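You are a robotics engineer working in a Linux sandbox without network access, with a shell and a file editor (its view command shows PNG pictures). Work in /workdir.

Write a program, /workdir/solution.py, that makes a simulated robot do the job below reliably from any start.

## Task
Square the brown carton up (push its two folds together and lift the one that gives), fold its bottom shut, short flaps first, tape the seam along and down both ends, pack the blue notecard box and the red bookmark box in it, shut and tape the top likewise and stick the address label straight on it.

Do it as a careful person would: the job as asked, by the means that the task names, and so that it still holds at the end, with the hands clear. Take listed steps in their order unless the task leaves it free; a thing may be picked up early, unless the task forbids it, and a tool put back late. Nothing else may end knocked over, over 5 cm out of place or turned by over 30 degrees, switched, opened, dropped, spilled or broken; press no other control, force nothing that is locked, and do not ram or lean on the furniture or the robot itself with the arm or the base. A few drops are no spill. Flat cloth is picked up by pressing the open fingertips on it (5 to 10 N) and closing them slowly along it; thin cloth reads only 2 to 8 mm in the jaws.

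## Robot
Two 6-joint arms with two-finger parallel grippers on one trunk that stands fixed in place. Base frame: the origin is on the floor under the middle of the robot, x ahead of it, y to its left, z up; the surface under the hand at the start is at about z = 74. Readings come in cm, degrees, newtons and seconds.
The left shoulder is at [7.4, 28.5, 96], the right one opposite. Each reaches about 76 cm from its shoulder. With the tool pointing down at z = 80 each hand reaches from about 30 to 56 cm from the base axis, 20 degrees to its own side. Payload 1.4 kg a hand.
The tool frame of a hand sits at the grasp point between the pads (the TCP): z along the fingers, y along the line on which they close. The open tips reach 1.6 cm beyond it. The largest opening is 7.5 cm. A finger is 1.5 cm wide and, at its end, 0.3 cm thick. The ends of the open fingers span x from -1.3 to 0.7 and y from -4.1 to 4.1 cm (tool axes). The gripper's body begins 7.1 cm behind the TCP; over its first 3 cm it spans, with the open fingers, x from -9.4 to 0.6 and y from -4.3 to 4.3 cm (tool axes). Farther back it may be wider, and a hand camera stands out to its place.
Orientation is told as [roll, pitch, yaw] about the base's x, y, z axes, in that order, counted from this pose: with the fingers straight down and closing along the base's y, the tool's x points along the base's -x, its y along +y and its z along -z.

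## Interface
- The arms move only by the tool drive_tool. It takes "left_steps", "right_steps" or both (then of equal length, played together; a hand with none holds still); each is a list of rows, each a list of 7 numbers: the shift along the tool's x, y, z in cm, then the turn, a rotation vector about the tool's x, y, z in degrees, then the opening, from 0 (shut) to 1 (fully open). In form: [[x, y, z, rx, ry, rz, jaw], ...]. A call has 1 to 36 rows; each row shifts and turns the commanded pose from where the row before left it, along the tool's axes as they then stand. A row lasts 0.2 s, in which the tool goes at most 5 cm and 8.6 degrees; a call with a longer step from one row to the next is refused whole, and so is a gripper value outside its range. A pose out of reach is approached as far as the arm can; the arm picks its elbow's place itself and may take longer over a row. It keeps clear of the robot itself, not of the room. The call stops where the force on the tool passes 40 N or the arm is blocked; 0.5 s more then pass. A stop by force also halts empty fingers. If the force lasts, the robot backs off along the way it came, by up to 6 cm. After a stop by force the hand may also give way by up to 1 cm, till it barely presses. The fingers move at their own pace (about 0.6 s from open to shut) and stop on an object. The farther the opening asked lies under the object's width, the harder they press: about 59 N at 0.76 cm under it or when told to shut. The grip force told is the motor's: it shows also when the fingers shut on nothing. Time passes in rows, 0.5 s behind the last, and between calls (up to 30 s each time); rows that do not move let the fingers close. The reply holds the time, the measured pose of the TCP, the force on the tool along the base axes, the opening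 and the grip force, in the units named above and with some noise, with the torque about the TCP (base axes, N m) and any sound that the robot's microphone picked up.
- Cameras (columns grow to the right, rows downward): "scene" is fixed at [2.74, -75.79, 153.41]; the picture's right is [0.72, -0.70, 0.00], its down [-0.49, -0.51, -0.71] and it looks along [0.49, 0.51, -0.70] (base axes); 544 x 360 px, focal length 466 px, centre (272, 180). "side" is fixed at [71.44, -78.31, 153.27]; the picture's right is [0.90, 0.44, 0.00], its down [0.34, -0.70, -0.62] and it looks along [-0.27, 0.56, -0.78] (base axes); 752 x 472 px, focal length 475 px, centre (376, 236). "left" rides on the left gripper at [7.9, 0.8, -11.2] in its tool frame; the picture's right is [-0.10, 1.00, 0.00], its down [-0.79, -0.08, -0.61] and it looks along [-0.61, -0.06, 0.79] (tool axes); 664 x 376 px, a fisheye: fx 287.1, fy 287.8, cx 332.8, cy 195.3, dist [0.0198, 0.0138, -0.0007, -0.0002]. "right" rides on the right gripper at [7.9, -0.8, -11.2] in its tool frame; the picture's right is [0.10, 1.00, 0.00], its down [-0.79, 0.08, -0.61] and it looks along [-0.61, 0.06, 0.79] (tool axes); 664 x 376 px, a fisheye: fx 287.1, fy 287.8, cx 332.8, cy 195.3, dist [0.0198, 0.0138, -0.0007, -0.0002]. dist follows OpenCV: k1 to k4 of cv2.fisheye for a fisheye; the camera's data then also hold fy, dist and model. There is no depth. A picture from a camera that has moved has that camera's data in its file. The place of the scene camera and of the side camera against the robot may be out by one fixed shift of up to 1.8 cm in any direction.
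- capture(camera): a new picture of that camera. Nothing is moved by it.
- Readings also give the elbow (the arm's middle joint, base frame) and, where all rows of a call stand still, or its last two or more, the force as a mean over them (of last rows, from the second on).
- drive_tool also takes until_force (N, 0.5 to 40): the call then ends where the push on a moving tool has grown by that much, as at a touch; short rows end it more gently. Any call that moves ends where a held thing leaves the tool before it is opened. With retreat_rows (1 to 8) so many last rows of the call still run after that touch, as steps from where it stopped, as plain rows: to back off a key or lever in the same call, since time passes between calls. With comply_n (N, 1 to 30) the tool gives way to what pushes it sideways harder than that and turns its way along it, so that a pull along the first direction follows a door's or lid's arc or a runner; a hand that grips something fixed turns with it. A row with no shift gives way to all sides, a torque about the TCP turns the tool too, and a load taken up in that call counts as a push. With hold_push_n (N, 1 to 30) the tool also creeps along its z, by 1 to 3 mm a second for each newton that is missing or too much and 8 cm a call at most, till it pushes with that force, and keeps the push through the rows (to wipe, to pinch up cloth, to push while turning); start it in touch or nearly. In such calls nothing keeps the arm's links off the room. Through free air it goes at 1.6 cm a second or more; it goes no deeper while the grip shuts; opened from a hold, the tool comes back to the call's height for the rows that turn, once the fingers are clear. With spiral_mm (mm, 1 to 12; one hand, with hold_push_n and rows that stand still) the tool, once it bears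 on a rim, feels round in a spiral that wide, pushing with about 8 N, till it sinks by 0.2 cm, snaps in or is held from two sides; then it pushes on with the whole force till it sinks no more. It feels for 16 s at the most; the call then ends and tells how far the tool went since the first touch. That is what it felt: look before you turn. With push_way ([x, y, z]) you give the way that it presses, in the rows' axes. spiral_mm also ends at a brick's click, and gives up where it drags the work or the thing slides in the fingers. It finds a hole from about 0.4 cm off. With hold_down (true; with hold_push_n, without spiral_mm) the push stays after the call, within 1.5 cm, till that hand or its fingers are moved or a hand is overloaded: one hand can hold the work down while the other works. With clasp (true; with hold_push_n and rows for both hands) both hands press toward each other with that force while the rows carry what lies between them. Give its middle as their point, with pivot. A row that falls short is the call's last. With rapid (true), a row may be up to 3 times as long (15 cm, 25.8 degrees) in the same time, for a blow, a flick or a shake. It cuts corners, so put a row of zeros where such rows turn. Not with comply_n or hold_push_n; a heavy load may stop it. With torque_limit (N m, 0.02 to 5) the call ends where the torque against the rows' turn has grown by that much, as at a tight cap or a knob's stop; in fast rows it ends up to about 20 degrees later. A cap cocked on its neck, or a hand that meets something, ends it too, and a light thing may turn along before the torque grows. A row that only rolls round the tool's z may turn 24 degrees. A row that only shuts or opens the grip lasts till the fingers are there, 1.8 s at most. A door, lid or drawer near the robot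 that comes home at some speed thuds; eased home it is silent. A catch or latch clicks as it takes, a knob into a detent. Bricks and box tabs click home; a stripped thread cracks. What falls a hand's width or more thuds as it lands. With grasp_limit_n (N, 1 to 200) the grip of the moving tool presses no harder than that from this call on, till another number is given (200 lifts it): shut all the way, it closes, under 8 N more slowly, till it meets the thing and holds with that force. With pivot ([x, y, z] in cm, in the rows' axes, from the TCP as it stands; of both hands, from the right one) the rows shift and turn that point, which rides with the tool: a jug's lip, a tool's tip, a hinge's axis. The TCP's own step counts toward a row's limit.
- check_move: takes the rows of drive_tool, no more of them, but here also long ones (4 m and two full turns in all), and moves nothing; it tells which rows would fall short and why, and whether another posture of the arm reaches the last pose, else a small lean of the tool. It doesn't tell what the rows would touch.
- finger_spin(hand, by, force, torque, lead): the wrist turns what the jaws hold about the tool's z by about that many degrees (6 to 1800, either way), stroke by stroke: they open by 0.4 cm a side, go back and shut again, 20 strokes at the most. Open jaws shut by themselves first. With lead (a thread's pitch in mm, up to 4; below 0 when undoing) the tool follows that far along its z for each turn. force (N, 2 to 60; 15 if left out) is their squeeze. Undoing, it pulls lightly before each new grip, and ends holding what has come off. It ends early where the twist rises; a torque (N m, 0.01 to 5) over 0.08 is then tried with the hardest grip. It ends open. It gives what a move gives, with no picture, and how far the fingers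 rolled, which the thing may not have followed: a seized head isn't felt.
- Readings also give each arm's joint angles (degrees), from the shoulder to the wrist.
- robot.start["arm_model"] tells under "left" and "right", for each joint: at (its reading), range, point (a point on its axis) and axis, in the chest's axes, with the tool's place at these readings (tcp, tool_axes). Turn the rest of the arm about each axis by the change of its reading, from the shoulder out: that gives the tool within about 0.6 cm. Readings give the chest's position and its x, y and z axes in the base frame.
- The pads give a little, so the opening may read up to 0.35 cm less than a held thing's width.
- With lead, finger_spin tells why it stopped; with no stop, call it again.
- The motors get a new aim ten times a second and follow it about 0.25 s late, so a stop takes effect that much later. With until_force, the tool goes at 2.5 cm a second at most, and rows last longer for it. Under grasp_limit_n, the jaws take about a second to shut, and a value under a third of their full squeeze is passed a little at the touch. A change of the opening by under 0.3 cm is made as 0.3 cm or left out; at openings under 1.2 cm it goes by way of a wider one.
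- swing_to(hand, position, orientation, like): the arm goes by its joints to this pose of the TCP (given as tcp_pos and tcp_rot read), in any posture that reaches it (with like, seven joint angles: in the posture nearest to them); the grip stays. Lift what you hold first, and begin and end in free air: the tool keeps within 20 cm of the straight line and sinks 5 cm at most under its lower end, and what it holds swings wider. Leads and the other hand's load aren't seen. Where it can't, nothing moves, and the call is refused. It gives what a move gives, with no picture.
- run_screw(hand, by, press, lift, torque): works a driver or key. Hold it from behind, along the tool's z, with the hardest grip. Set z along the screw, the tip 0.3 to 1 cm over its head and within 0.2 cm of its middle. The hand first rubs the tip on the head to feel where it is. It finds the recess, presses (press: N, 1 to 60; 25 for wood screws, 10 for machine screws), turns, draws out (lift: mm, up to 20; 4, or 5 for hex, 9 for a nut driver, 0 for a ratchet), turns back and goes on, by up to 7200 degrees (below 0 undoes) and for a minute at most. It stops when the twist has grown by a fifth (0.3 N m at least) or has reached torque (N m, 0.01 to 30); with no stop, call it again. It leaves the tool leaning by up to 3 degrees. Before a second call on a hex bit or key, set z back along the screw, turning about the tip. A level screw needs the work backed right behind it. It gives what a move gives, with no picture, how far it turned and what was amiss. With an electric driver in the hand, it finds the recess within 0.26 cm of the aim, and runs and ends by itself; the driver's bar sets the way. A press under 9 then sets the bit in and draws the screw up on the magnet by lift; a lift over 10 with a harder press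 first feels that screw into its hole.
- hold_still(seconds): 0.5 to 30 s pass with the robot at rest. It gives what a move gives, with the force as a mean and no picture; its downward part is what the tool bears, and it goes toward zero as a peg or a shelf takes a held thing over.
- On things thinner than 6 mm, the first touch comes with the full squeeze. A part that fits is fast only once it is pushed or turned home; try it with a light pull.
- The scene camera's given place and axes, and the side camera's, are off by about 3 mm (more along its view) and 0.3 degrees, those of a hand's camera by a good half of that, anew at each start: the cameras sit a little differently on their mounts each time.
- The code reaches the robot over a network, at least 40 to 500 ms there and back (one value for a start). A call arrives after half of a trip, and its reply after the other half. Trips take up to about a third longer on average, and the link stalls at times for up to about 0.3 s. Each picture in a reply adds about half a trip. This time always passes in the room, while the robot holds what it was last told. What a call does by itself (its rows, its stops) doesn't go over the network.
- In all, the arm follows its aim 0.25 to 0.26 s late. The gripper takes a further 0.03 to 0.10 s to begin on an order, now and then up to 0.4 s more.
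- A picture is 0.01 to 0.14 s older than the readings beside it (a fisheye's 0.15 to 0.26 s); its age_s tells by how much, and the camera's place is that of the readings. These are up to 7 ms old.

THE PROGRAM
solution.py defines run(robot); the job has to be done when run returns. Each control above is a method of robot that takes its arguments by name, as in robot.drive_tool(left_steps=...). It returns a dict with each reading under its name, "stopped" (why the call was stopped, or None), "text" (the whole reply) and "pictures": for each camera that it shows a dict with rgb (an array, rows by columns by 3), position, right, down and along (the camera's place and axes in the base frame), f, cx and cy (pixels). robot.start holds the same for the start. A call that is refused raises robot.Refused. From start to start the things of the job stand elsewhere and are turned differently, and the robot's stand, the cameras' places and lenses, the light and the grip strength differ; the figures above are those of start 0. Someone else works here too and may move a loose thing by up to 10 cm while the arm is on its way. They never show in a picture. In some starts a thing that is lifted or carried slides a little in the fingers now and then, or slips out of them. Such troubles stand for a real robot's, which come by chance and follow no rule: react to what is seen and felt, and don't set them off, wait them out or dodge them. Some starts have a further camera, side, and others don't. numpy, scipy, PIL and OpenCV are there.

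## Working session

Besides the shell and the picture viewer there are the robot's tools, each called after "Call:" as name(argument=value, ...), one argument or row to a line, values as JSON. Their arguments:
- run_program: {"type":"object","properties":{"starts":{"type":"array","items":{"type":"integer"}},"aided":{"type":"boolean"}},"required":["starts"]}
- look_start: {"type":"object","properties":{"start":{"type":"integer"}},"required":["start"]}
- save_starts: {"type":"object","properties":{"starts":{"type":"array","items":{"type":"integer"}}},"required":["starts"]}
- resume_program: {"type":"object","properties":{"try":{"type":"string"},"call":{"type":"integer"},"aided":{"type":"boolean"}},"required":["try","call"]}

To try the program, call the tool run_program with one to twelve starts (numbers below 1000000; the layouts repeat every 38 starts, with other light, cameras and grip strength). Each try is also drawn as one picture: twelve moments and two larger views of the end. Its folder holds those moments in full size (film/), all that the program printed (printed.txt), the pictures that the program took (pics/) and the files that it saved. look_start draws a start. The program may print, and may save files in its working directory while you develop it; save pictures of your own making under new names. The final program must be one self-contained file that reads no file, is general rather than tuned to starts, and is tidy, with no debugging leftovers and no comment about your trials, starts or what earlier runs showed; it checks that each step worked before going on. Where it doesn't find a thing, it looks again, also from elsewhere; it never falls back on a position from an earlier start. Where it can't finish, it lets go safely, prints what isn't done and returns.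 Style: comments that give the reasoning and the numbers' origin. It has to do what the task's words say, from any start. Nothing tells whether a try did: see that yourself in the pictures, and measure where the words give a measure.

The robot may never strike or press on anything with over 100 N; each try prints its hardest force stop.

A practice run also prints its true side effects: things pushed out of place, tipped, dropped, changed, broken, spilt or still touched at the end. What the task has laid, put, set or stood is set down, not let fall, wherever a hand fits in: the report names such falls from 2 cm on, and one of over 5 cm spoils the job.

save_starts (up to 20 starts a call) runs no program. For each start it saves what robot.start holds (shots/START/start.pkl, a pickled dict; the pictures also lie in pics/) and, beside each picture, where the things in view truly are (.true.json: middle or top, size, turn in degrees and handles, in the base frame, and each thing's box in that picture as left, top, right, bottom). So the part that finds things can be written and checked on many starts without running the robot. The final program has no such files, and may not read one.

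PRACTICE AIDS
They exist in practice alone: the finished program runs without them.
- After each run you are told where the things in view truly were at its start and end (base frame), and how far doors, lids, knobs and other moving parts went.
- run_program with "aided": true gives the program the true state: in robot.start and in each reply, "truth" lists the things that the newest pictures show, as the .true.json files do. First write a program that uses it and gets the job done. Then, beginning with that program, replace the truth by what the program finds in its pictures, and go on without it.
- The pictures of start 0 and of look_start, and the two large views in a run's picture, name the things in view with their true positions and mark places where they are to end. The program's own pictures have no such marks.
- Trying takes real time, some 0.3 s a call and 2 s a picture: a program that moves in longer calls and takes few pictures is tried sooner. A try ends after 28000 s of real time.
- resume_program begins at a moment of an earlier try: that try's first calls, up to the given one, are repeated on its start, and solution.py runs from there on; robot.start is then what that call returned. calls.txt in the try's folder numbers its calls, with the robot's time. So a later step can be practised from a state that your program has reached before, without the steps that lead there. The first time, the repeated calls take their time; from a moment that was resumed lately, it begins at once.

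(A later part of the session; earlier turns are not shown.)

Call:
run_program(
  starts=[119,120,121,122,123,124,125,126,127,128,129,130],
  aided=true,
)

```text
start 119: the program ran to its end; ended at 1295 s after 622 calls; force stops 0; side effects: none; picture: runs/107_start119/film.png
truly, at the start (base frame, cm): brown carton middle [44.4, -9.5, 74.2], turned -79.0 degrees; blue notecard box middle [39.5, 9.6, 75.6], turned -91.0 degrees; brown carton inside top [40.3, -10.3, 81.6], turned -79.0 degrees; red bookmark box middle [42.5, 21.4, 75.3], turned -135.0 degrees; address label middle [55.1, 14.3, 81.5], turned -114.0 degrees; brown carton back bottom flap middle [38.9, -25.4, 75.1], turned to 0.0 degrees (shut 90.0, open 0.0); brown carton front bottom flap middle [36.1, -11.2, 74.2], turned to 0.0 degrees (shut 90.0, open 0.0); brown carton left bottom flap middle [35.8, -7.9, 74.8], turned to 0.0 degrees (shut 90.0, open 0.0); brown carton back wall middle [47.2, -23.7, 75.1], turned to 178.0 degrees (shut 90.0, open 0.0); brown carton left wall middle [43.8, -6.3, 74.8], turned to 2.0 degrees (shut 90.0, open 0.0); brown carton back top flap middle [55.5, -22.1, 75.1], turned to 0.0 degrees (shut 90.0, open 0.0); brown carton front top flap middle [52.8, -7.9, 74.2], turned to 0.0 degrees (shut 90.0, open 0.0); label feeder middle [58.3, 12.8, 77.7], turned -114.0 degrees; brown carton left top flap middle [51.7, -4.8, 74.8], turned to 0.0 degrees (shut 90.0, open 0.0); red tape gun middle [49.5, -47.6, 76.9], turned 10.0 degrees
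truly, at the end (base frame, cm): brown carton middle [49.5, -12.8, 79.0], turned -49.0 degrees; address label middle [41.3, -20.0, 84.0], turned -140.0 degrees; brown carton back wall middle [38.4, -22.7, 79.0], turned to 91.0 degrees (shut 90.0, open 0.0); brown carton back top flap middle [41.2, -20.2, 83.8], turned to 90.2 degrees (shut 90.0, open 0.0); brown carton left top flap middle [39.5, -12.4, 83.4], turned to 89.9 degrees (shut 90.0, open 0.0); brown carton right top flap middle [48.5, -23.1, 83.4], turned to 89.9 degrees (shut 90.0, open 0.0); brown carton back bottom flap middle [41.2, -20.2, 74.2], turned to 90.0 degrees (shut 90.0, open 0.0); brown carton left wall middle [37.0, -9.6, 79.0], turned to 89.0 degrees (shut 90.0, open 0.0); red tape gun middle [49.4, -47.7, 76.9], turned 10.0 degrees; brown carton right wall middle [50.9, -25.8, 79.0], turned to 89.0 degrees (shut 90.0, open 0.0); brown carton front top flap middle [46.7, -15.2, 83.8], turned to 90.2 degrees (shut 90.0, open 0.0)
truly, parts that move: brown carton back bottom flap turns from 90 (shut) to 0 (open) degrees: 0 at the start, -25.1 to 90.3 on the way, 90 at the end; brown carton front bottom flap turns from 90 (shut) to 0 (open) degrees: 0 at the start, -0.5 to 90.3 on the way, 90 at the end; brown carton left bottom flap turns from 90 (shut) to 0 (open) degrees: 0 at the start, -29.2 to 142.4 on the way, 89.7 at the end; brown carton back wall turns from 90 (shut) to 0 (open) degrees: 178 at the start, 79.3 to 178 on the way, 91 at the end; brown carton left wall turns from 90 (shut) to 0 (open) degrees: 2 at the start, 2 to 100.7 on the way, 89 at the end; brown carton back top flap turns from 90 (shut) to 0 (open) degrees: 0 at the start, -0.1 to 90.3 on the way, 90.2 at the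 end; brown carton front top flap turns from 90 (shut) to 0 (open) degrees: 0 at the start, -15.5 to 90.3 on the way, 90.2 at the end; brown carton left top flap turns from 90 (shut) to 0 (open) degrees: 0 at the start, -18.3 to 140.4 on the way, 89.9 at the end

start 120: the program ran to its end; ended at 1238 s after 631 calls; force stops 0; side effects: none; picture: runs/107_start120/film.png
truly, at the start (base frame, cm): brown carton middle [48.1, -11.2, 74.2], turned -89.0 degrees; blue notecard box middle [36.7, 5.5, 75.6], turned 6.0 degrees; brown carton inside top [43.9, -11.3, 81.6], turned -89.0 degrees; red bookmark box middle [50.5, 25.3, 75.3], turned -172.0 degrees; address label middle [62.1, 9.9, 81.5], turned -101.0 degrees; brown carton front bottom flap middle [39.6, -11.4, 74.2], turned to 0.0 degrees (shut 90.0, open 0.0); brown carton back bottom flap middle [39.9, -25.9, 75.1], turned to 0.0 degrees (shut 90.0, open 0.0); brown carton left bottom flap middle [39.9, -8.2, 74.8], turned to 0.0 degrees (shut 90.0, open 0.0); brown carton back wall middle [48.4, -25.7, 75.1], turned to 178.0 degrees (shut 90.0, open 0.0); brown carton left wall middle [48.0, -8.0, 74.8], turned to 2.0 degrees (shut 90.0, open 0.0); brown carton right wall middle [48.5, -29.0, 74.4], turned to 2.0 degrees (shut 90.0, open 0.0); brown carton front top flap middle [56.6, -11.0, 74.2], turned to 0.0 degrees (shut 90.0, open 0.0); brown carton left top flap middle [56.1, -7.8, 74.8], turned to 0.0 degrees (shut 90.0, open 0.0); brown carton back top flap middle [56.9, -25.5, 75.1], turned to 0.0 degrees (shut 90.0, open 0.0); label feeder middle [65.5, 9.2, 77.7], turned -101.0 degrees; red tape gun middle [49.5, -47.6, 76.9], turned 10.0 degrees
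truly, at the end (base frame, cm): brown carton middle [49.4, -12.4, 79.0], turned -49.0 degrees; address label middle [40.9, -19.7, 84.0], turned -139.0 degrees; brown carton back wall middle [38.4, -22.4, 79.0], turned to 91.5 degrees (shut 90.0, open 0.0); brown carton back top flap middle [41.2, -20.0, 83.8], turned to 90.2 degrees (shut 90.0, open 0.0); brown carton left top flap middle [39.4, -12.0, 83.4], turned to 89.9 degrees (shut 90.0, open 0.0); brown carton back bottom flap middle [41.2, -20.0, 74.2], turned to 90.0 degrees (shut 90.0, open 0.0); brown carton right top flap middle [48.4, -22.7, 83.4], turned to 89.9 degrees (shut 90.0, open 0.0); brown carton left wall middle [36.9, -9.3, 79.0], turned to 88.5 degrees (shut 90.0, open 0.0); red tape gun middle [49.5, -47.3, 76.9], turned 10.0 degrees; brown carton front top flap middle [46.6, -14.8, 83.8], turned to 90.2 degrees (shut 90.0, open 0.0); brown carton right wall middle [50.9, -25.5, 79.0], turned to 88.5 degrees (shut 90.0, open 0.0)
truly, parts that move: brown carton front bottom flap turns from 90 (shut) to 0 (open) degrees: 0 at the start, -2 to 90.3 on the way, 90 at the end; brown carton back bottom flap turns from 90 (shut) to 0 (open) degrees: 0 at the start, -26.4 to 90.3 on the way, 90 at the end; brown carton left bottom flap turns from 90 (shut) to 0 (open) degrees: 0 at the start, -29.4 to 131.8 on the way, 89.7 at the end; brown carton back wall turns from 90 (shut) to 0 (open) degrees: 178 at the start, 78.6 to 178 on the way, 91.5 at the end; brown carton left wall turns from 90 (shut) to 0 (open) degrees: 2 at the start, 2 to 101.4 on the way, 88.5 at the end; brown carton right wall turns from 90 (shut) to 0 (open) degrees: 2 at the start, 2 to 101.4 on the way, 88.5 at the end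; brown carton front top flap turns from 90 (shut) to 0 (open) degrees: 0 at the start, -15.8 to 90.3 on the way, 90.2 at the end; brown carton left top flap turns from 90 (shut) to 0 (open) degrees: 0 at the start, -18.2 to 140.8 on the way, 89.9 at the end

start 121: the program ran to its end; ended at 1452 s after 642 calls; force stops 0; side effects: none; picture: runs/107_start121/film.png
truly, at the start (base frame, cm): brown carton middle [38.8, -18.9, 74.2], turned -97.0 degrees; blue notecard box middle [34.1, 3.3, 75.6], turned 108.0 degrees; brown carton inside top [34.6, -18.4, 81.6], turned -97.0 degrees; red bookmark box middle [28.4, 18.2, 75.3], turned 76.0 degrees; address label middle [49.5, 5.8, 81.5], turned -63.0 degrees; brown carton back bottom flap middle [28.6, -32.2, 75.1], turned to 0.0 degrees (shut 90.0, open 0.0); brown carton front bottom flap middle [30.3, -17.8, 74.2], turned to 0.0 degrees (shut 90.0, open 0.0); brown carton back wall middle [37.0, -33.3, 75.1], turned to 178.0 degrees (shut 90.0, open 0.0); brown carton left bottom flap middle [31.1, -14.7, 74.8], turned to 0.0 degrees (shut 90.0, open 0.0); brown carton right bottom flap middle [28.6, -35.5, 74.4], turned to -0.0 degrees (shut 90.0, open 0.0); brown carton left wall middle [39.2, -15.6, 74.8], turned to 2.0 degrees (shut 90.0, open 0.0); brown carton right wall middle [36.6, -36.5, 74.4], turned to 2.0 degrees (shut 90.0, open 0.0); brown carton back top flap middle [45.5, -34.3, 75.1], turned to 0.0 degrees (shut 90.0, open 0.0); brown carton front top flap middle [47.2, -19.9, 74.2], turned to 0.0 degrees (shut 90.0, open 0.0); brown carton left top flap middle [47.2, -16.6, 74.8], turned to 0.0 degrees (shut 90.0, open 0.0); label feeder middle [52.6, 7.4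, 77.7], turned -63.0 degrees
truly, at the end (base frame, cm): brown carton middle [49.6, -15.4, 79.0], turned -50.0 degrees; address label middle [41.3, -22.6, 84.0], turned -140.0 degrees; brown carton back wall middle [38.4, -25.1, 79.0], turned to 90.8 degrees (shut 90.0, open 0.0); brown carton back top flap middle [41.2, -22.7, 83.8], turned to 90.3 degrees (shut 90.0, open 0.0); red tape gun middle [40.0, -52.9, 76.9], turned 9.0 degrees; brown carton left top flap middle [39.5, -14.9, 83.4], turned to 90.0 degrees (shut 90.0, open 0.0); brown carton right top flap middle [48.5, -25.6, 83.4], turned to 90.0 degrees (shut 90.0, open 0.0); brown carton left wall middle [37.1, -12.1, 79.0], turned to 89.2 degrees (shut 90.0, open 0.0); brown carton front top flap middle [46.8, -17.7, 83.8], turned to 90.2 degrees (shut 90.0, open 0.0); brown carton right wall middle [50.9, -28.4, 79.0], turned to 89.2 degrees (shut 90.0, open 0.0); teal stream sample card middle [40.1, 68.2, 75.7], turned -89.0 degrees
truly, parts that move: brown carton back bottom flap turns from 90 (shut) to 0 (open) degrees: 0 at the start, -14 to 90.3 on the way, 90 at the end; brown carton front bottom flap turns from 90 (shut) to 0 (open) degrees: 0 at the start, -1.7 to 90.3 on the way, 90 at the end; brown carton back wall turns from 90 (shut) to 0 (open) degrees: 178 at the start, 76.9 to 178 on the way, 90.8 at the end; brown carton left bottom flap turns from 90 (shut) to 0 (open) degrees: 0 at the start, -28.7 to 133.8 on the way, 89.7 at the end; brown carton right bottom flap turns from 90 (shut) to 0 (open) degrees: -0 at the start, -0.8 to 146.2 on the way, 89.7 at the end; brown carton left wall turns from 90 (shut) to 0 (open) degrees: 2 at the start, 2 to 103.1 on the way, 89.2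 at the end; brown carton right wall turns from 90 (shut) to 0 (open) degrees: 2 at the start, 2 to 103.1 on the way, 89.2 at the end; brown carton back top flap turns from 90 (shut) to 0 (open) degrees: 0 at the start, 0 to 90.4 on the way, 90.3 at the end

start 122: the program ran to its end; ended at 1277 s after 655 calls; force stops 0; side effects: none; picture: runs/107_start122/film.png
truly, at the start (base frame, cm): brown carton middle [41.9, -12.1, 74.2], turned -96.0 degrees; blue notecard box middle [35.6, 11.3, 75.6], turned -56.0 degrees; brown carton inside top [37.7, -11.6, 81.6], turned -96.0 degrees; red bookmark box middle [38.7, 27.1, 75.3], turned -160.0 degrees; address label middle [57.9, 4.0, 81.5], turned -74.0 degrees; brown carton front bottom flap middle [33.5, -11.1, 74.2], turned to 0.0 degrees (shut 90.0, open 0.0); brown carton left bottom flap middle [34.2, -7.9, 74.8], turned to 0.0 degrees (shut 90.0, open 0.0); brown carton back bottom flap middle [31.8, -25.5, 75.1], turned to 0.0 degrees (shut 90.0, open 0.0); brown carton left wall middle [42.3, -8.8, 74.8], turned to 2.0 degrees (shut 90.0, open 0.0); brown carton right bottom flap middle [31.9, -28.8, 74.4], turned to -0.0 degrees (shut 90.0, open 0.0); brown carton back wall middle [40.3, -26.5, 75.1], turned to 178.0 degrees (shut 90.0, open 0.0); brown carton right wall middle [39.9, -29.7, 74.4], turned to 2.0 degrees (shut 90.0, open 0.0); brown carton left top flap middle [50.4, -9.7, 74.8], turned to 0.0 degrees (shut 90.0, open 0.0); brown carton front top flap middle [50.4, -13.0, 74.2], turned to 0.0 degrees (shut 90.0, open 0.0); brown carton back top flap middle [48.8, -27.4, 75.1], turned to 0.0 degrees (shut 90.0, open 0.0); brown carton right top flap middle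 [48.0, -30.6, 74.4], turned to -0.0 degrees (shut 90.0, open 0.0)
truly, at the end (base frame, cm): brown carton middle [48.4, -12.8, 79.0], turned -50.0 degrees; address label middle [57.9, 4.0, 81.5], turned -74.0 degrees; brown carton back wall middle [37.2, -22.5, 79.0], turned to 91.6 degrees (shut 90.0, open 0.0); brown carton back top flap middle [40.1, -20.2, 83.8], turned to 90.3 degrees (shut 90.0, open 0.0); brown carton right top flap middle [47.2, -23.1, 83.4], turned to 90.0 degrees (shut 90.0, open 0.0); brown carton left top flap middle [38.5, -12.2, 83.4], turned to 90.0 degrees (shut 90.0, open 0.0); brown carton back bottom flap middle [40.1, -20.2, 74.2], turned to 90.0 degrees (shut 90.0, open 0.0); brown carton left wall middle [36.0, -9.4, 79.0], turned to 88.4 degrees (shut 90.0, open 0.0); brown carton right wall middle [49.6, -25.9, 79.0], turned to 88.4 degrees (shut 90.0, open 0.0); brown carton front top flap middle [45.6, -15.1, 83.8], turned to 90.3 degrees (shut 90.0, open 0.0)
truly, parts that move: brown carton front bottom flap turns from 90 (shut) to 0 (open) degrees: 0 at the start, -0.8 to 90.3 on the way, 90 at the end; brown carton left bottom flap turns from 90 (shut) to 0 (open) degrees: 0 at the start, -18.2 to 143.5 on the way, 89.7 at the end; brown carton back bottom flap turns from 90 (shut) to 0 (open) degrees: 0 at the start, -26.7 to 90.3 on the way, 90 at the end; brown carton left wall turns from 90 (shut) to 0 (open) degrees: 2 at the start, 2 to 101.5 on the way, 88.4 at the end; brown carton right bottom flap turns from 90 (shut) to 0 (open) degrees: -0 at the start, -1.3 to 145 on the way, 89.7 at the end; brown carton back wall turns from 90 (shut) to 0 (open) degrees: 178 at the start, 78.5 to 178 on the way,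 91.6 at the end; brown carton right wall turns from 90 (shut) to 0 (open) degrees: 2 at the start, 2 to 101.5 on the way, 88.4 at the end; brown carton left top flap turns from 90 (shut) to 0 (open) degrees: 0 at the start, -8.4 to 143.4 on the way, 90 at the end

start 123: the program ran to its end; ended at 1252 s after 643 calls; force stops 0; side effects: none; picture: runs/107_start123/film.png
truly, at the start (base frame, cm): brown carton middle [46.6, -9.7, 74.2], turned -90.0 degrees; blue notecard box middle [46.1, 7.4, 75.6], turned 20.0 degrees; brown carton inside top [42.4, -9.7, 81.6], turned -90.0 degrees; red bookmark box middle [54.1, 25.9, 75.3], turned -74.0 degrees; address label middle [56.7, 14.0, 81.5], turned -90.0 degrees; brown carton left bottom flap middle [38.5, -6.5, 74.8], turned to 0.0 degrees (shut 90.0, open 0.0); brown carton front bottom flap middle [38.1, -9.7, 74.2], turned to 0.0 degrees (shut 90.0, open 0.0); brown carton back bottom flap middle [38.1, -24.2, 75.1], turned to 0.0 degrees (shut 90.0, open 0.0); brown carton left wall middle [46.6, -6.5, 74.8], turned to 2.0 degrees (shut 90.0, open 0.0); brown carton back wall middle [46.6, -24.2, 75.1], turned to 178.0 degrees (shut 90.0, open 0.0); brown carton left top flap middle [54.7, -6.5, 74.8], turned to 0.0 degrees (shut 90.0, open 0.0); brown carton front top flap middle [55.1, -9.7, 74.2], turned to 0.0 degrees (shut 90.0, open 0.0); brown carton back top flap middle [55.1, -24.2, 75.1], turned to 0.0 degrees (shut 90.0, open 0.0); teal stream sample card middle [50.1, 73.2, 75.7], turned -89.0 degrees
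truly, at the end (base frame, cm): brown carton middle [49.4, -13.0, 79.0], turned -49.0 degrees; address label middle [41.3, -20.5, 84.0], turned -139.0 degrees; brown carton back wall middle [38.4, -23.0, 79.0], turned to 91.5 degrees (shut 90.0, open 0.0); brown carton back top flap middle [41.2, -20.6, 83.8], turned to 90.3 degrees (shut 90.0, open 0.0); brown carton left top flap middle [39.3, -12.7, 83.4], turned to 90.0 degrees (shut 90.0, open 0.0); brown carton back bottom flap middle [41.2, -20.6, 74.2], turned to 90.0 degrees (shut 90.0, open 0.0); brown carton right top flap middle [48.4, -23.3, 83.4], turned to 90.0 degrees (shut 90.0, open 0.0); brown carton left wall middle [36.8, -10.0, 79.0], turned to 88.5 degrees (shut 90.0, open 0.0); red tape gun middle [49.6, -47.9, 76.9], turned 10.0 degrees; brown carton front top flap middle [46.6, -15.4, 83.8], turned to 90.3 degrees (shut 90.0, open 0.0); brown carton right wall middle [50.9, -26.0, 79.0], turned to 88.5 degrees (shut 90.0, open 0.0)
truly, parts that move: brown carton left bottom flap turns from 90 (shut) to 0 (open) degrees: 0 at the start, -28.5 to 141.5 on the way, 89.7 at the end; brown carton front bottom flap turns from 90 (shut) to 0 (open) degrees: 0 at the start, -0.5 to 90.3 on the way, 90 at the end; brown carton back bottom flap turns from 90 (shut) to 0 (open) degrees: 0 at the start, -26.8 to 90.3 on the way, 90 at the end; brown carton left wall turns from 90 (shut) to 0 (open) degrees: 2 at the start, 2 to 100.6 on the way, 88.5 at the end; brown carton back wall turns from 90 (shut) to 0 (open) degrees: 178 at the start, 79.4 to 178 on the way, 91.5 at the end; brown carton left top flap turns from 90 (shut) to 0 (open) degrees: 0 at the start, -18.3 to 138.6 on the way, 90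 at the end; brown carton front top flap turns from 90 (shut) to 0 (open) degrees: 0 at the start, -15.1 to 90.3 on the way, 90.3 at the end; brown carton back top flap turns from 90 (shut) to 0 (open) degrees: 0 at the start, -0.8 to 90.4 on the way, 90.3 at the end

start 124: the program ran to its end; ended at 1385 s after 622 calls; force stops 0; side effects: none; picture: runs/107_start124/film.png
truly, at the start (base frame, cm): brown carton middle [50.7, -16.5, 74.2], turned -105.0 degrees; blue notecard box middle [47.1, 4.5, 75.6], turned 78.0 degrees; brown carton inside top [46.6, -15.5, 81.6], turned -105.0 degrees; red bookmark box middle [47.5, 20.5, 75.3], turned 161.0 degrees; address label middle [56.7, 9.0, 81.5], turned -90.0 degrees; brown carton front bottom flap middle [42.5, -14.3, 74.2], turned to 0.0 degrees (shut 90.0, open 0.0); brown carton left bottom flap middle [43.7, -11.3, 74.8], turned to 0.0 degrees (shut 90.0, open 0.0); brown carton back bottom flap middle [38.7, -28.3, 75.1], turned to 0.0 degrees (shut 90.0, open 0.0); brown carton right bottom flap middle [38.3, -31.6, 74.4], turned to -0.0 degrees (shut 90.0, open 0.0); brown carton left wall middle [51.5, -13.4, 74.8], turned to 2.0 degrees (shut 90.0, open 0.0); brown carton back wall middle [46.9, -30.5, 75.1], turned to 178.0 degrees (shut 90.0, open 0.0); brown carton left top flap middle [59.4, -15.5, 74.8], turned to 0.0 degrees (shut 90.0, open 0.0); brown carton front top flap middle [58.9, -18.7, 74.2], turned to 0.0 degrees (shut 90.0, open 0.0); brown carton back top flap middle [55.2, -32.7, 75.1], turned to 0.0 degrees (shut 90.0, open 0.0); teal stream sample card middle [50.1, 68.2, 75.7], turned -89.0 degrees
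truly, at the end (base frame, cm): brown carton middle [46.3, -13.1, 79.0], turned -48.0 degrees; address label middle [38.3, -20.6, 84.0], turned -139.0 degrees; brown carton back wall middle [35.6, -23.4, 79.0], turned to 91.7 degrees (shut 90.0, open 0.0); brown carton back top flap middle [38.3, -20.9, 83.8], turned to 90.2 degrees (shut 90.0, open 0.0); brown carton left top flap middle [36.3, -13.0, 83.4], turned to 89.9 degrees (shut 90.0, open 0.0); brown carton right top flap middle [45.6, -23.4, 83.4], turned to 89.9 degrees (shut 90.0, open 0.0); brown carton back bottom flap middle [38.3, -20.9, 74.2], turned to 90.0 degrees (shut 90.0, open 0.0); brown carton left wall middle [33.8, -10.3, 79.0], turned to 88.3 degrees (shut 90.0, open 0.0); brown carton right wall middle [48.2, -26.1, 79.0], turned to 88.3 degrees (shut 90.0, open 0.0); brown carton front top flap middle [43.6, -15.5, 83.8], turned to 90.2 degrees (shut 90.0, open 0.0); red tape gun middle [49.3, -52.6, 76.9], turned 9.0 degrees
truly, parts that move: brown carton front bottom flap turns from 90 (shut) to 0 (open) degrees: 0 at the start, -0.6 to 90.3 on the way, 90 at the end; brown carton left bottom flap turns from 90 (shut) to 0 (open) degrees: 0 at the start, -17.6 to 145.3 on the way, 89.7 at the end; brown carton back bottom flap turns from 90 (shut) to 0 (open) degrees: 0 at the start, -27.1 to 90.3 on the way, 90 at the end; brown carton right bottom flap turns from 90 (shut) to 0 (open) degrees: -0 at the start, -0.8 to 140.1 on the way, 89.7 at the end; brown carton left wall turns from 90 (shut) to 0 (open) degrees: 2 at the start, 2 to 100.5 on the way, 88.3 at the end; brown carton back wall turns from 90 (shut) to 0 (open) degrees: 178 at the start, 79.5 to 178 on the way,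 91.7 at the end; brown carton left top flap turns from 90 (shut) to 0 (open) degrees: 0 at the start, -17.9 to 138 on the way, 89.9 at the end; brown carton front top flap turns from 90 (shut) to 0 (open) degrees: 0 at the start, -15.4 to 90.3 on the way, 90.2 at the end

start 125: the program ran to its end; ended at 1276 s after 624 calls; force stops 0; side effects: none; picture: runs/107_start125/film.png
truly, at the start (base frame, cm): brown carton middle [47.6, -9.9, 74.2], turned -76.0 degrees; blue notecard box middle [46.8, 6.8, 75.6], turned 94.0 degrees; brown carton inside top [43.5, -11.0, 81.6], turned -76.0 degrees; red bookmark box middle [48.9, 16.4, 75.3], turned 67.0 degrees; address label middle [60.9, 9.0, 81.5], turned -76.0 degrees; brown carton left bottom flap middle [38.9, -8.8, 74.8], turned to 0.0 degrees (shut 90.0, open 0.0); brown carton front bottom flap middle [39.3, -12.0, 74.2], turned to 0.0 degrees (shut 90.0, open 0.0); brown carton left wall middle [46.8, -6.8, 74.8], turned to 2.0 degrees (shut 90.0, open 0.0); brown carton back bottom flap middle [42.8, -26.1, 75.1], turned to 0.0 degrees (shut 90.0, open 0.0); brown carton back wall middle [51.1, -24.0, 75.1], turned to 178.0 degrees (shut 90.0, open 0.0); brown carton left top flap middle [54.7, -4.8, 74.8], turned to 0.0 degrees (shut 90.0, open 0.0); brown carton front top flap middle [55.8, -7.9, 74.2], turned to 0.0 degrees (shut 90.0, open 0.0); brown carton back top flap middle [59.4, -21.9, 75.1], turned to 0.0 degrees (shut 90.0, open 0.0); label feeder middle [64.3, 9.8, 77.7], turned -76.0 degrees; red tape gun middle [49.5, -47.6, 76.9], turned 10.0 degrees
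truly, at the end (base frame, cm): brown carton middle [49.5, -12.6, 79.0], turned -51.0 degrees; address label middle [41.5, -19.7, 84.0], turned -142.0 degrees; brown carton back wall middle [38.2, -22.3, 79.0], turned to 91.5 degrees (shut 90.0, open 0.0); brown carton back top flap middle [41.0, -20.0, 83.8], turned to 90.2 degrees (shut 90.0, open 0.0); brown carton right top flap middle [48.2, -22.9, 83.4], turned to 89.9 degrees (shut 90.0, open 0.0); brown carton left top flap middle [39.5, -12.0, 83.4], turned to 89.9 degrees (shut 90.0, open 0.0); brown carton back bottom flap middle [41.0, -20.0, 74.2], turned to 90.0 degrees (shut 90.0, open 0.0); red tape gun middle [49.4, -47.6, 76.9], turned 9.0 degrees; brown carton left wall middle [37.1, -9.2, 79.0], turned to 88.5 degrees (shut 90.0, open 0.0); brown carton right wall middle [50.6, -25.8, 79.0], turned to 88.5 degrees (shut 90.0, open 0.0); brown carton front top flap middle [46.6, -15.0, 83.8], turned to 90.3 degrees (shut 90.0, open 0.0)
truly, parts that move: brown carton left bottom flap turns from 90 (shut) to 0 (open) degrees: 0 at the start, -18.2 to 142 on the way, 89.7 at the end; brown carton front bottom flap turns from 90 (shut) to 0 (open) degrees: 0 at the start, -0.7 to 90.3 on the way, 90 at the end; brown carton left wall turns from 90 (shut) to 0 (open) degrees: 2 at the start, 2 to 101.3 on the way, 88.5 at the end; brown carton back bottom flap turns from 90 (shut) to 0 (open) degrees: 0 at the start, -27.4 to 90.3 on the way, 90 at the end; brown carton back wall turns from 90 (shut) to 0 (open) degrees: 178 at the start, 78.7 to 178 on the way, 91.5 at the end; brown carton left top flap turns from 90 (shut) to 0 (open) degrees: 0 at the start, -18 to 143.3 on the way, 89.9 at the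 end; brown carton front top flap turns from 90 (shut) to 0 (open) degrees: 0 at the start, -15.3 to 90.4 on the way, 90.3 at the end; brown carton back top flap turns from 90 (shut) to 0 (open) degrees: 0 at the start, -0.3 to 90.3 on the way, 90.2 at the end

start 126: the program ran to its end; ended at 1575 s after 646 calls; force stops 0; side effects: none; picture: runs/107_start126/film.png
truly, at the start (base frame, cm): brown carton middle [50.4, -13.4, 74.2], turned -80.0 degrees; blue notecard box middle [43.4, 7.5, 75.6], turned -165.0 degrees; brown carton inside top [46.3, -14.1, 81.6], turned -80.0 degrees; red bookmark box middle [48.6, 22.7, 75.3], turned 41.0 degrees; address label middle [67.6, 11.2, 81.5], turned -121.0 degrees; brown carton front bottom flap middle [42.0, -14.8, 74.2], turned to 0.0 degrees (shut 90.0, open 0.0); brown carton left bottom flap middle [41.9, -11.5, 74.8], turned to 0.0 degrees (shut 90.0, open 0.0); brown carton back bottom flap middle [44.4, -29.1, 75.1], turned to 0.0 degrees (shut 90.0, open 0.0); brown carton left wall middle [49.9, -10.1, 74.8], turned to 2.0 degrees (shut 90.0, open 0.0); brown carton back wall middle [52.8, -27.6, 75.1], turned to 178.0 degrees (shut 90.0, open 0.0); brown carton left top flap middle [57.9, -8.8, 74.8], turned to 0.0 degrees (shut 90.0, open 0.0); brown carton front top flap middle [58.8, -11.9, 74.2], turned to 0.0 degrees (shut 90.0, open 0.0); brown carton back top flap middle [61.2, -26.2, 75.1], turned to 0.0 degrees (shut 90.0, open 0.0); teal stream sample card middle [55.1, 68.2, 75.7], turned -89.0 degrees; red tape gun middle [54.5, -52.6, 76.9], turned 10.0 degrees
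truly, at the end (base frame, cm): brown carton middle [52.0, -9.8, 79.0], turned -50.0 degrees; address label middle [43.4, -16.6, 84.0], turned -143.0 degrees; brown carton back wall middle [40.8, -19.5, 79.0], turned to 91.5 degrees (shut 90.0, open 0.0); brown carton back top flap middle [43.7, -17.2, 83.8], turned to 90.3 degrees (shut 90.0, open 0.0); brown carton back bottom flap middle [43.7, -17.2, 74.2], turned to 90.0 degrees (shut 90.0, open 0.0); brown carton right top flap middle [50.8, -20.1, 83.4], turned to 89.9 degrees (shut 90.0, open 0.0); brown carton left top flap middle [42.0, -9.2, 83.4], turned to 89.9 degrees (shut 90.0, open 0.0)
truly, parts that move: brown carton front bottom flap turns from 90 (shut) to 0 (open) degrees: 0 at the start, -0.9 to 90.3 on the way, 90 at the end; brown carton left bottom flap turns from 90 (shut) to 0 (open) degrees: 0 at the start, -28.6 to 143.3 on the way, 89.7 at the end; brown carton back bottom flap turns from 90 (shut) to 0 (open) degrees: 0 at the start, -14.4 to 90.3 on the way, 90 at the end; brown carton left wall turns from 90 (shut) to 0 (open) degrees: 2 at the start, 2 to 102 on the way, 88.5 at the end; brown carton back wall turns from 90 (shut) to 0 (open) degrees: 178 at the start, 78 to 178 on the way, 91.5 at the end; brown carton left top flap turns from 90 (shut) to 0 (open) degrees: 0 at the start, -9 to 142 on the way, 89.9 at the end; brown carton front top flap turns from 90 (shut) to 0 (open) degrees: 0 at the start, -15.3 to 90.4 on the way, 90.2 at the end; brown carton back top flap turns from 90 (shut) to 0 (open) degrees: 0 at the start, -0.3 to 90.4 on the way, 90.3 at the end

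start 127: the program ran to its end; ended at 1667 s after 703 calls; force stops 0; side effects: none; picture: runs/107_start127/film.png
truly, at the start (base frame, cm): brown carton middle [49.6, -25.5, 74.2], turned -103.0 degrees; blue notecard box middle [39.2, -6.0, 75.6], turned 32.0 degrees; brown carton inside top [45.5, -24.5, 81.6], turned -103.0 degrees; red bookmark box middle [41.3, 10.0, 75.3], turned -18.0 degrees; address label middle [51.9, -1.0, 81.5], turned -85.0 degrees; brown carton left bottom flap middle [42.4, -20.5, 74.8], turned to 0.0 degrees (shut 90.0, open 0.0); brown carton front bottom flap middle [41.3, -23.5, 74.2], turned to 0.0 degrees (shut 90.0, open 0.0); teal stream sample card middle [45.1, 58.2, 75.7], turned -89.0 degrees; brown carton back bottom flap middle [38.0, -37.6, 75.1], turned to 0.0 degrees (shut 90.0, open 0.0); brown carton left wall middle [50.4, -22.3, 74.8], turned to 2.0 degrees (shut 90.0, open 0.0); brown carton right bottom flap middle [37.6, -40.9, 74.4], turned to -0.0 degrees (shut 90.0, open 0.0); pink blossom sample card middle [45.1, 66.0, 75.7], turned -90.0 degrees; brown carton back wall middle [46.3, -39.6, 75.1], turned to 178.0 degrees (shut 90.0, open 0.0); brown carton right wall middle [45.5, -42.8, 74.4], turned to 2.0 degrees (shut 90.0, open 0.0); brown carton left top flap middle [58.3, -24.2, 74.8], turned to 0.0 degrees (shut 90.0, open 0.0); label feeder middle [55.4, -0.7, 77.7], turned -85.0 degrees
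truly, at the end (base frame, cm): brown carton middle [47.7, -8.8, 79.0], turned -41.0 degrees; address label middle [40.3, -16.9, 84.0], turned -131.0 degrees; brown carton back wall middle [38.2, -20.2, 79.0], turned to 91.5 degrees (shut 90.0, open 0.0); brown carton back top flap middle [40.6, -17.4, 83.8], turned to 90.2 degrees (shut 90.0, open 0.0); brown carton left top flap middle [37.7, -9.8, 83.4], turned to 89.9 degrees (shut 90.0, open 0.0); brown carton back bottom flap middle [40.6, -17.4, 74.2], turned to 90.0 degrees (shut 90.0, open 0.0); brown carton right top flap middle [48.1, -19.1, 83.4], turned to 89.9 degrees (shut 90.0, open 0.0); teal stream sample card middle [45.1, 58.2, 75.7], turned -89.0 degrees; brown carton left wall middle [34.9, -7.4, 79.0], turned to 88.5 degrees (shut 90.0, open 0.0); red tape gun middle [44.4, -62.7, 76.9], turned 9.0 degrees; brown carton front top flap middle [45.3, -11.5, 83.8], turned to 90.2 degrees (shut 90.0, open 0.0); brown carton right wall middle [51.0, -21.5, 79.0], turned to 88.5 degrees (shut 90.0, open 0.0); pink blossom sample card middle [45.1, 66.0, 75.7], turned -90.0 degrees
truly, parts that move: brown carton left bottom flap turns from 90 (shut) to 0 (open) degrees: 0 at the start, -19.1 to 142.1 on the way, 89.7 at the end; brown carton front bottom flap turns from 90 (shut) to 0 (open) degrees: 0 at the start, -0.4 to 90.3 on the way, 90 at the end; brown carton back bottom flap turns from 90 (shut) to 0 (open) degrees: 0 at the start, -24.2 to 90.4 on the way, 90 at the end; brown carton left wall turns from 90 (shut) to 0 (open) degrees: 2 at the start, 2 to 104.8 on the way, 88.5 at the end; brown carton right bottom flap turns from 90 (shut) to 0 (open) degrees: -0 at the start, -1.3 to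 145.3 on the way, 89.7 at the end; brown carton back wall turns from 90 (shut) to 0 (open) degrees: 178 at the start, 75.2 to 178 on the way, 91.5 at the end; brown carton right wall turns from 90 (shut) to 0 (open) degrees: 2 at the start, 2 to 104.8 on the way, 88.5 at the end; brown carton left top flap turns from 90 (shut) to 0 (open) degrees: 0 at the start, -18.7 to 142.1 on the way, 89.9 at the end

start 128: the program ran to its end; ended at 1199 s after 627 calls; force stops 0; side effects: none; picture: runs/107_start128/film.png
truly, at the start (base frame, cm): brown carton middle [44.2, -19.2, 74.2], turned -86.0 degrees; blue notecard box middle [48.5, 23.1, 75.6], turned -79.0 degrees; brown carton inside top [40.0, -19.4, 81.6], turned -86.0 degrees; red bookmark box middle [44.9, 4.0, 75.3], turned -4.0 degrees; address label middle [64.1, 6.6, 81.5], turned -102.0 degrees; brown carton front bottom flap middle [35.7, -19.7, 74.2], turned to 0.0 degrees (shut 90.0, open 0.0); brown carton left bottom flap middle [35.9, -16.4, 74.8], turned to 0.0 degrees (shut 90.0, open 0.0); brown carton back bottom flap middle [36.6, -34.2, 75.1], turned to 0.0 degrees (shut 90.0, open 0.0); brown carton left wall middle [44.0, -15.9, 74.8], turned to 2.0 degrees (shut 90.0, open 0.0); brown carton right bottom flap middle [37.2, -37.4, 74.4], turned to -0.0 degrees (shut 90.0, open 0.0); brown carton back wall middle [45.1, -33.6, 75.1], turned to 178.0 degrees (shut 90.0, open 0.0); brown carton right wall middle [45.3, -36.9, 74.4], turned to 2.0 degrees (shut 90.0, open 0.0); brown carton left top flap middle [52.1, -15.4, 74.8], turned to 0.0 degrees (shut 90.0, open 0.0); brown carton front top flap middle [52.7, -18.6, 74.2], turned to 0.0 degrees (shut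 90.0, open 0.0); brown carton back top flap middle [53.6, -33.1, 75.1], turned to 0.0 degrees (shut 90.0, open 0.0); brown carton right top flap middle [53.4, -36.3, 74.4], turned to -0.0 degrees (shut 90.0, open 0.0)
truly, at the end (base frame, cm): brown carton middle [49.5, -12.7, 79.0], turned -50.0 degrees; address label middle [41.0, -19.9, 84.0], turned -140.0 degrees; brown carton back wall middle [38.3, -22.5, 79.0], turned to 91.6 degrees (shut 90.0, open 0.0); brown carton back top flap middle [41.2, -20.2, 83.8], turned to 90.2 degrees (shut 90.0, open 0.0); brown carton left top flap middle [39.5, -12.2, 83.4], turned to 89.9 degrees (shut 90.0, open 0.0); brown carton right top flap middle [48.3, -23.0, 83.4], turned to 89.9 degrees (shut 90.0, open 0.0); brown carton left wall middle [37.0, -9.4, 79.0], turned to 88.4 degrees (shut 90.0, open 0.0); brown carton front top flap middle [46.6, -15.1, 83.8], turned to 90.3 degrees (shut 90.0, open 0.0); brown carton right wall middle [50.8, -25.8, 79.0], turned to 88.4 degrees (shut 90.0, open 0.0); red tape gun middle [49.5, -52.6, 76.9], turned 10.0 degrees
truly, parts that move: brown carton front bottom flap turns from 90 (shut) to 0 (open) degrees: 0 at the start, -1.1 to 90.3 on the way, 90 at the end; brown carton left bottom flap turns from 90 (shut) to 0 (open) degrees: 0 at the start, -19 to 143.4 on the way, 89.7 at the end; brown carton back bottom flap turns from 90 (shut) to 0 (open) degrees: 0 at the start, -12.9 to 90.3 on the way, 90 at the end; brown carton left wall turns from 90 (shut) to 0 (open) degrees: 2 at the start, 2 to 101.8 on the way, 88.4 at the end; brown carton right bottom flap turns from 90 (shut) to 0 (open) degrees: -0 at the start, -0.7 to 146.8 on the way, 89.7 at the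 end; brown carton back wall turns from 90 (shut) to 0 (open) degrees: 178 at the start, 78.2 to 178 on the way, 91.6 at the end; brown carton right wall turns from 90 (shut) to 0 (open) degrees: 2 at the start, 2 to 101.8 on the way, 88.4 at the end; brown carton left top flap turns from 90 (shut) to 0 (open) degrees: 0 at the start, -18.2 to 138.7 on the way, 89.9 at the end

start 129: the program ran to its end; ended at 1274 s after 626 calls; force stops 0; side effects: none; picture: runs/107_start129/film.png
truly, at the start (base frame, cm): brown carton middle [46.9, -9.4, 74.2], turned -108.0 degrees; blue notecard box middle [39.8, 10.3, 75.6], turned 64.0 degrees; brown carton inside top [42.9, -8.1, 81.6], turned -108.0 degrees; red bookmark box middle [42.5, 29.8, 75.3], turned -73.0 degrees; address label middle [58.2, 17.7, 81.5], turned -97.0 degrees; brown carton front bottom flap middle [38.8, -6.8, 74.2], turned to 0.0 degrees (shut 90.0, open 0.0); brown carton left bottom flap middle [40.2, -3.8, 74.8], turned to 0.0 degrees (shut 90.0, open 0.0); brown carton back bottom flap middle [34.3, -20.6, 75.1], turned to 0.0 degrees (shut 90.0, open 0.0); brown carton right bottom flap middle [33.7, -23.8, 74.4], turned to -0.0 degrees (shut 90.0, open 0.0); brown carton left wall middle [47.9, -6.3, 74.8], turned to 2.0 degrees (shut 90.0, open 0.0); brown carton back wall middle [42.4, -23.2, 75.1], turned to 178.0 degrees (shut 90.0, open 0.0); brown carton right wall middle [41.4, -26.3, 74.4], turned to 2.0 degrees (shut 90.0, open 0.0); brown carton left top flap middle [55.6, -8.8, 74.8], turned to 0.0 degrees (shut 90.0, open 0.0); brown carton front top flap middle [55.0, -12.0, 74.2], turned to 0.0 degrees (shut 90.0, open 0.0); brown carton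 back top flap middle [50.5, -25.8, 75.1], turned to 0.0 degrees (shut 90.0, open 0.0); brown carton right top flap middle [49.2, -28.8, 74.4], turned to -0.0 degrees (shut 90.0, open 0.0)
truly, at the end (base frame, cm): brown carton middle [49.4, -12.7, 79.0], turned -50.0 degrees; address label middle [40.9, -19.9, 84.0], turned -141.0 degrees; brown carton back wall middle [38.2, -22.5, 79.0], turned to 91.6 degrees (shut 90.0, open 0.0); brown carton back top flap middle [41.1, -20.2, 83.8], turned to 90.3 degrees (shut 90.0, open 0.0); brown carton left top flap middle [39.4, -12.2, 83.4], turned to 90.0 degrees (shut 90.0, open 0.0); brown carton back bottom flap middle [41.1, -20.2, 74.2], turned to 90.0 degrees (shut 90.0, open 0.0); brown carton right top flap middle [48.2, -23.0, 83.4], turned to 90.0 degrees (shut 90.0, open 0.0); brown carton left wall middle [36.9, -9.4, 79.0], turned to 88.4 degrees (shut 90.0, open 0.0); brown carton front top flap middle [46.5, -15.1, 83.8], turned to 90.3 degrees (shut 90.0, open 0.0); brown carton right wall middle [50.7, -25.8, 79.0], turned to 88.4 degrees (shut 90.0, open 0.0); red tape gun middle [49.5, -47.3, 76.9], turned 10.0 degrees
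truly, parts that move: brown carton front bottom flap turns from 90 (shut) to 0 (open) degrees: 0 at the start, -1.1 to 90.3 on the way, 90 at the end; brown carton left bottom flap turns from 90 (shut) to 0 (open) degrees: 0 at the start, -18.2 to 142.3 on the way, 89.7 at the end; brown carton back bottom flap turns from 90 (shut) to 0 (open) degrees: 0 at the start, -12.3 to 90.3 on the way, 90 at the end; brown carton right bottom flap turns from 90 (shut) to 0 (open) degrees: -0 at the start, -0.3 to 145.9 on the way, 89.7 at the end; brown carton left wall turns from 90 (shut) to 0 (open) degrees: 2 at the start, 2 to 100.5 on the way, 88.4 at the end; brown carton back wall turns from 90 (shut) to 0 (open) degrees: 178 at the start, 79.5 to 178 on the way, 91.6 at the end; brown carton right wall turns from 90 (shut) to 0 (open) degrees: 2 at the start, 2 to 100.5 on the way, 88.4 at the end; brown carton left top flap turns from 90 (shut) to 0 (open) degrees: 0 at the start, -18.4 to 143.1 on the way, 90 at the end

start 130: the program ran to its end; ended at 1396 s after 685 calls; force stops 0; side effects: none; picture: runs/107_start130/film.png
truly, at the start (base frame, cm): brown carton middle [28.7, -18.6, 74.2], turned -80.0 degrees; blue notecard box middle [42.6, -0.3, 75.6], turned -18.0 degrees; brown carton inside top [24.6, -19.3, 81.6], turned -80.0 degrees; red bookmark box middle [27.4, 4.7, 75.3], turned -14.0 degrees; address label middle [53.8, 1.4, 81.5], turned -86.0 degrees; brown carton left wall middle [28.2, -15.4, 74.8], turned to 2.0 degrees (shut 90.0, open 0.0); brown carton front top flap middle [37.1, -17.2, 74.2], turned to 0.0 degrees (shut 90.0, open 0.0); brown carton left top flap middle [36.2, -14.0, 74.8], turned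 to 0.0 degrees (shut 90.0, open 0.0); brown carton back wall middle [31.2, -32.9, 75.1], turned to 178.0 degrees (shut 90.0, open 0.0); brown carton back top flap middle [39.6, -31.4, 75.1], turned to 0.0 degrees (shut 90.0, open 0.0); brown carton front bottom flap middle [20.4, -20.1, 74.2], turned to 0.0 degrees (shut 90.0, open 0.0); brown carton left bottom flap middle [20.2, -16.8, 74.8], turned to 0.0 degrees (shut 90.0, open 0.0); brown carton right wall middle [31.8, -36.1, 74.4], turned to 2.0 degrees (shut 90.0, open 0.0); brown carton back bottom flap middle [22.9, -34.4, 75.1], turned to 0.0 degrees (shut 90.0, open 0.0); brown carton right bottom flap middle [23.8, -37.5, 74.4], turned to -0.0 degrees (shut 90.0, open 0.0); teal stream sample card middle [40.1, 63.2, 75.7], turned -89.0 degrees
truly, at the end (base frame, cm): brown carton middle [47.7, -17.2, 79.0], turned -56.0 degrees; address label middle [38.8, -23.1, 84.0], turned -146.0 degrees; brown carton back wall middle [35.6, -25.9, 79.0], turned to 91.6 degrees (shut 90.0, open 0.0); brown carton back top flap middle [38.7, -23.8, 83.8], turned to 90.2 degrees (shut 90.0, open 0.0); brown carton right top flap middle [45.5, -27.4, 83.4], turned to 89.9 degrees (shut 90.0, open 0.0); brown carton left top flap middle [37.8, -15.7, 83.4], turned to 89.9 degrees (shut 90.0, open 0.0); red tape gun middle [39.4, -57.8, 76.9], turned 11.0 degrees; brown carton right wall middle [47.6, -30.4, 79.0], turned to 88.4 degrees (shut 90.0, open 0.0); brown carton front top flap middle [44.6, -19.3, 83.8], turned to 90.2 degrees (shut 90.0, open 0.0); brown carton left wall middle [35.6, -12.7, 79.0], turned to 88.4 degrees (shut 90.0, open 0.0)
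truly, parts that move: brown carton left wall turns from 90 (shut) to 0 (open) degrees: 2 at the start, 2 to 100.1 on the way, 88.4 at the end; brown carton front top flap turns from 90 (shut) to 0 (open) degrees: 0 at the start, -15.3 to 90.3 on the way, 90.2 at the end; brown carton left top flap turns from 90 (shut) to 0 (open) degrees: 0 at the start, -18.4 to 141.4 on the way, 89.9 at the end; brown carton back wall turns from 90 (shut) to 0 (open) degrees: 178 at the start, 79.9 to 178 on the way, 91.6 at the end; brown carton back top flap turns from 90 (shut) to 0 (open) degrees: 0 at the start, 0 to 90.3 on the way, 90.2 at the end; brown carton front bottom flap turns from 90 (shut) to 0 (open) degrees: 0 at the start, -0.5 to 90.3 on the way, 90 at the end; brown carton left bottom flap turns from 90 (shut) to 0 (open) degrees: 0 at the start, -18.2 to 142.8 on the way, 89.7 at the end; brown carton right wall turns from 90 (shut) to 0 (open) degrees: 2 at the start, 2 to 100.1 on the way, 88.4 at the end
```

```bash
cd /workdir && cat > lq <<'E'
#!/bin/bash
# lq RUN: short logs
./lg "$@" | grep -v " seen " | grep -v "^offset" | sed -E 's/ =[0-9]+@[0-9]+//g; s/; the commanded pose is now the measured one//; s/ \(the readings are from after the stop\)//; s/ hand out of reach, approached as far as the arm can row [0-9]+//; s/ tilt0 z.*//; s/the force on the tool passed its limit at/force/; s/stopped in //' | awk 'NF' | cut -c1-200
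E
chmod +x lq; ./lq 107
```

```text
--- 107_start119
> label [0 3.5 5.0] turn-0.6
--- 107_start120
> label [0.2 3.8 5.0] turn0.2
--- 107_start121
> #499 carry tape by travel 0.4 rb61-carton@10:0.4 rb10-wally@0:3.0
> #536 carry tape by travel 0.4 rb61-carton@5:0.4 rb10-wally@16:2.8
> label [0 3.6 5.0] turn-0.3
--- 107_start122
 #480 STOP row 9 (right hand): the held thing left the tool
Trying again: row 9 (right hand): the held thing left the tool
 #595 STOP row 27 (right hand): the held thing left the tool
Trying again: row 27 (right hand): the held thing left the tool
Trying again: the right hand has missed the tape gun
Not done 14 taping the top: the right hand has missed the tape gun #649
> label [7.1 -25.4 2.5] turn66.5
--- 107_start123
> label [-0.2 3.6 5.0] turn-0.4
--- 107_start124
> #87 carry blue by travel -0.3 lb47-label@0:-0.3 lb47-red boo@9:1.4
> label [0 3.6 5.0] turn-1.3
--- 107_start125
> label [-0.2 3.2 5.0] turn-1.1
--- 107_start126
Trying again: the blue notecard box has been moved
> label [0.4 3.6 5.0] turn-2.5
--- 107_start127
 #161 STOP row 12 (left hand): the arm was blocked (hand on something outside)
> label [0.4 3.6 5.0] turn0.2
--- 107_start128
> label [0.1 3.7 5.0] turn-0.1
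--- 107_start129
> label [0.1 3.7 5.0] turn-1.1
--- 107_start130
 #384 STOP row 8 (left hand): the held thing left the tool
Trying again: row 8 (left hand): the held thing left the tool
> label [0.3 3.2 5.0] turn-0.1
```

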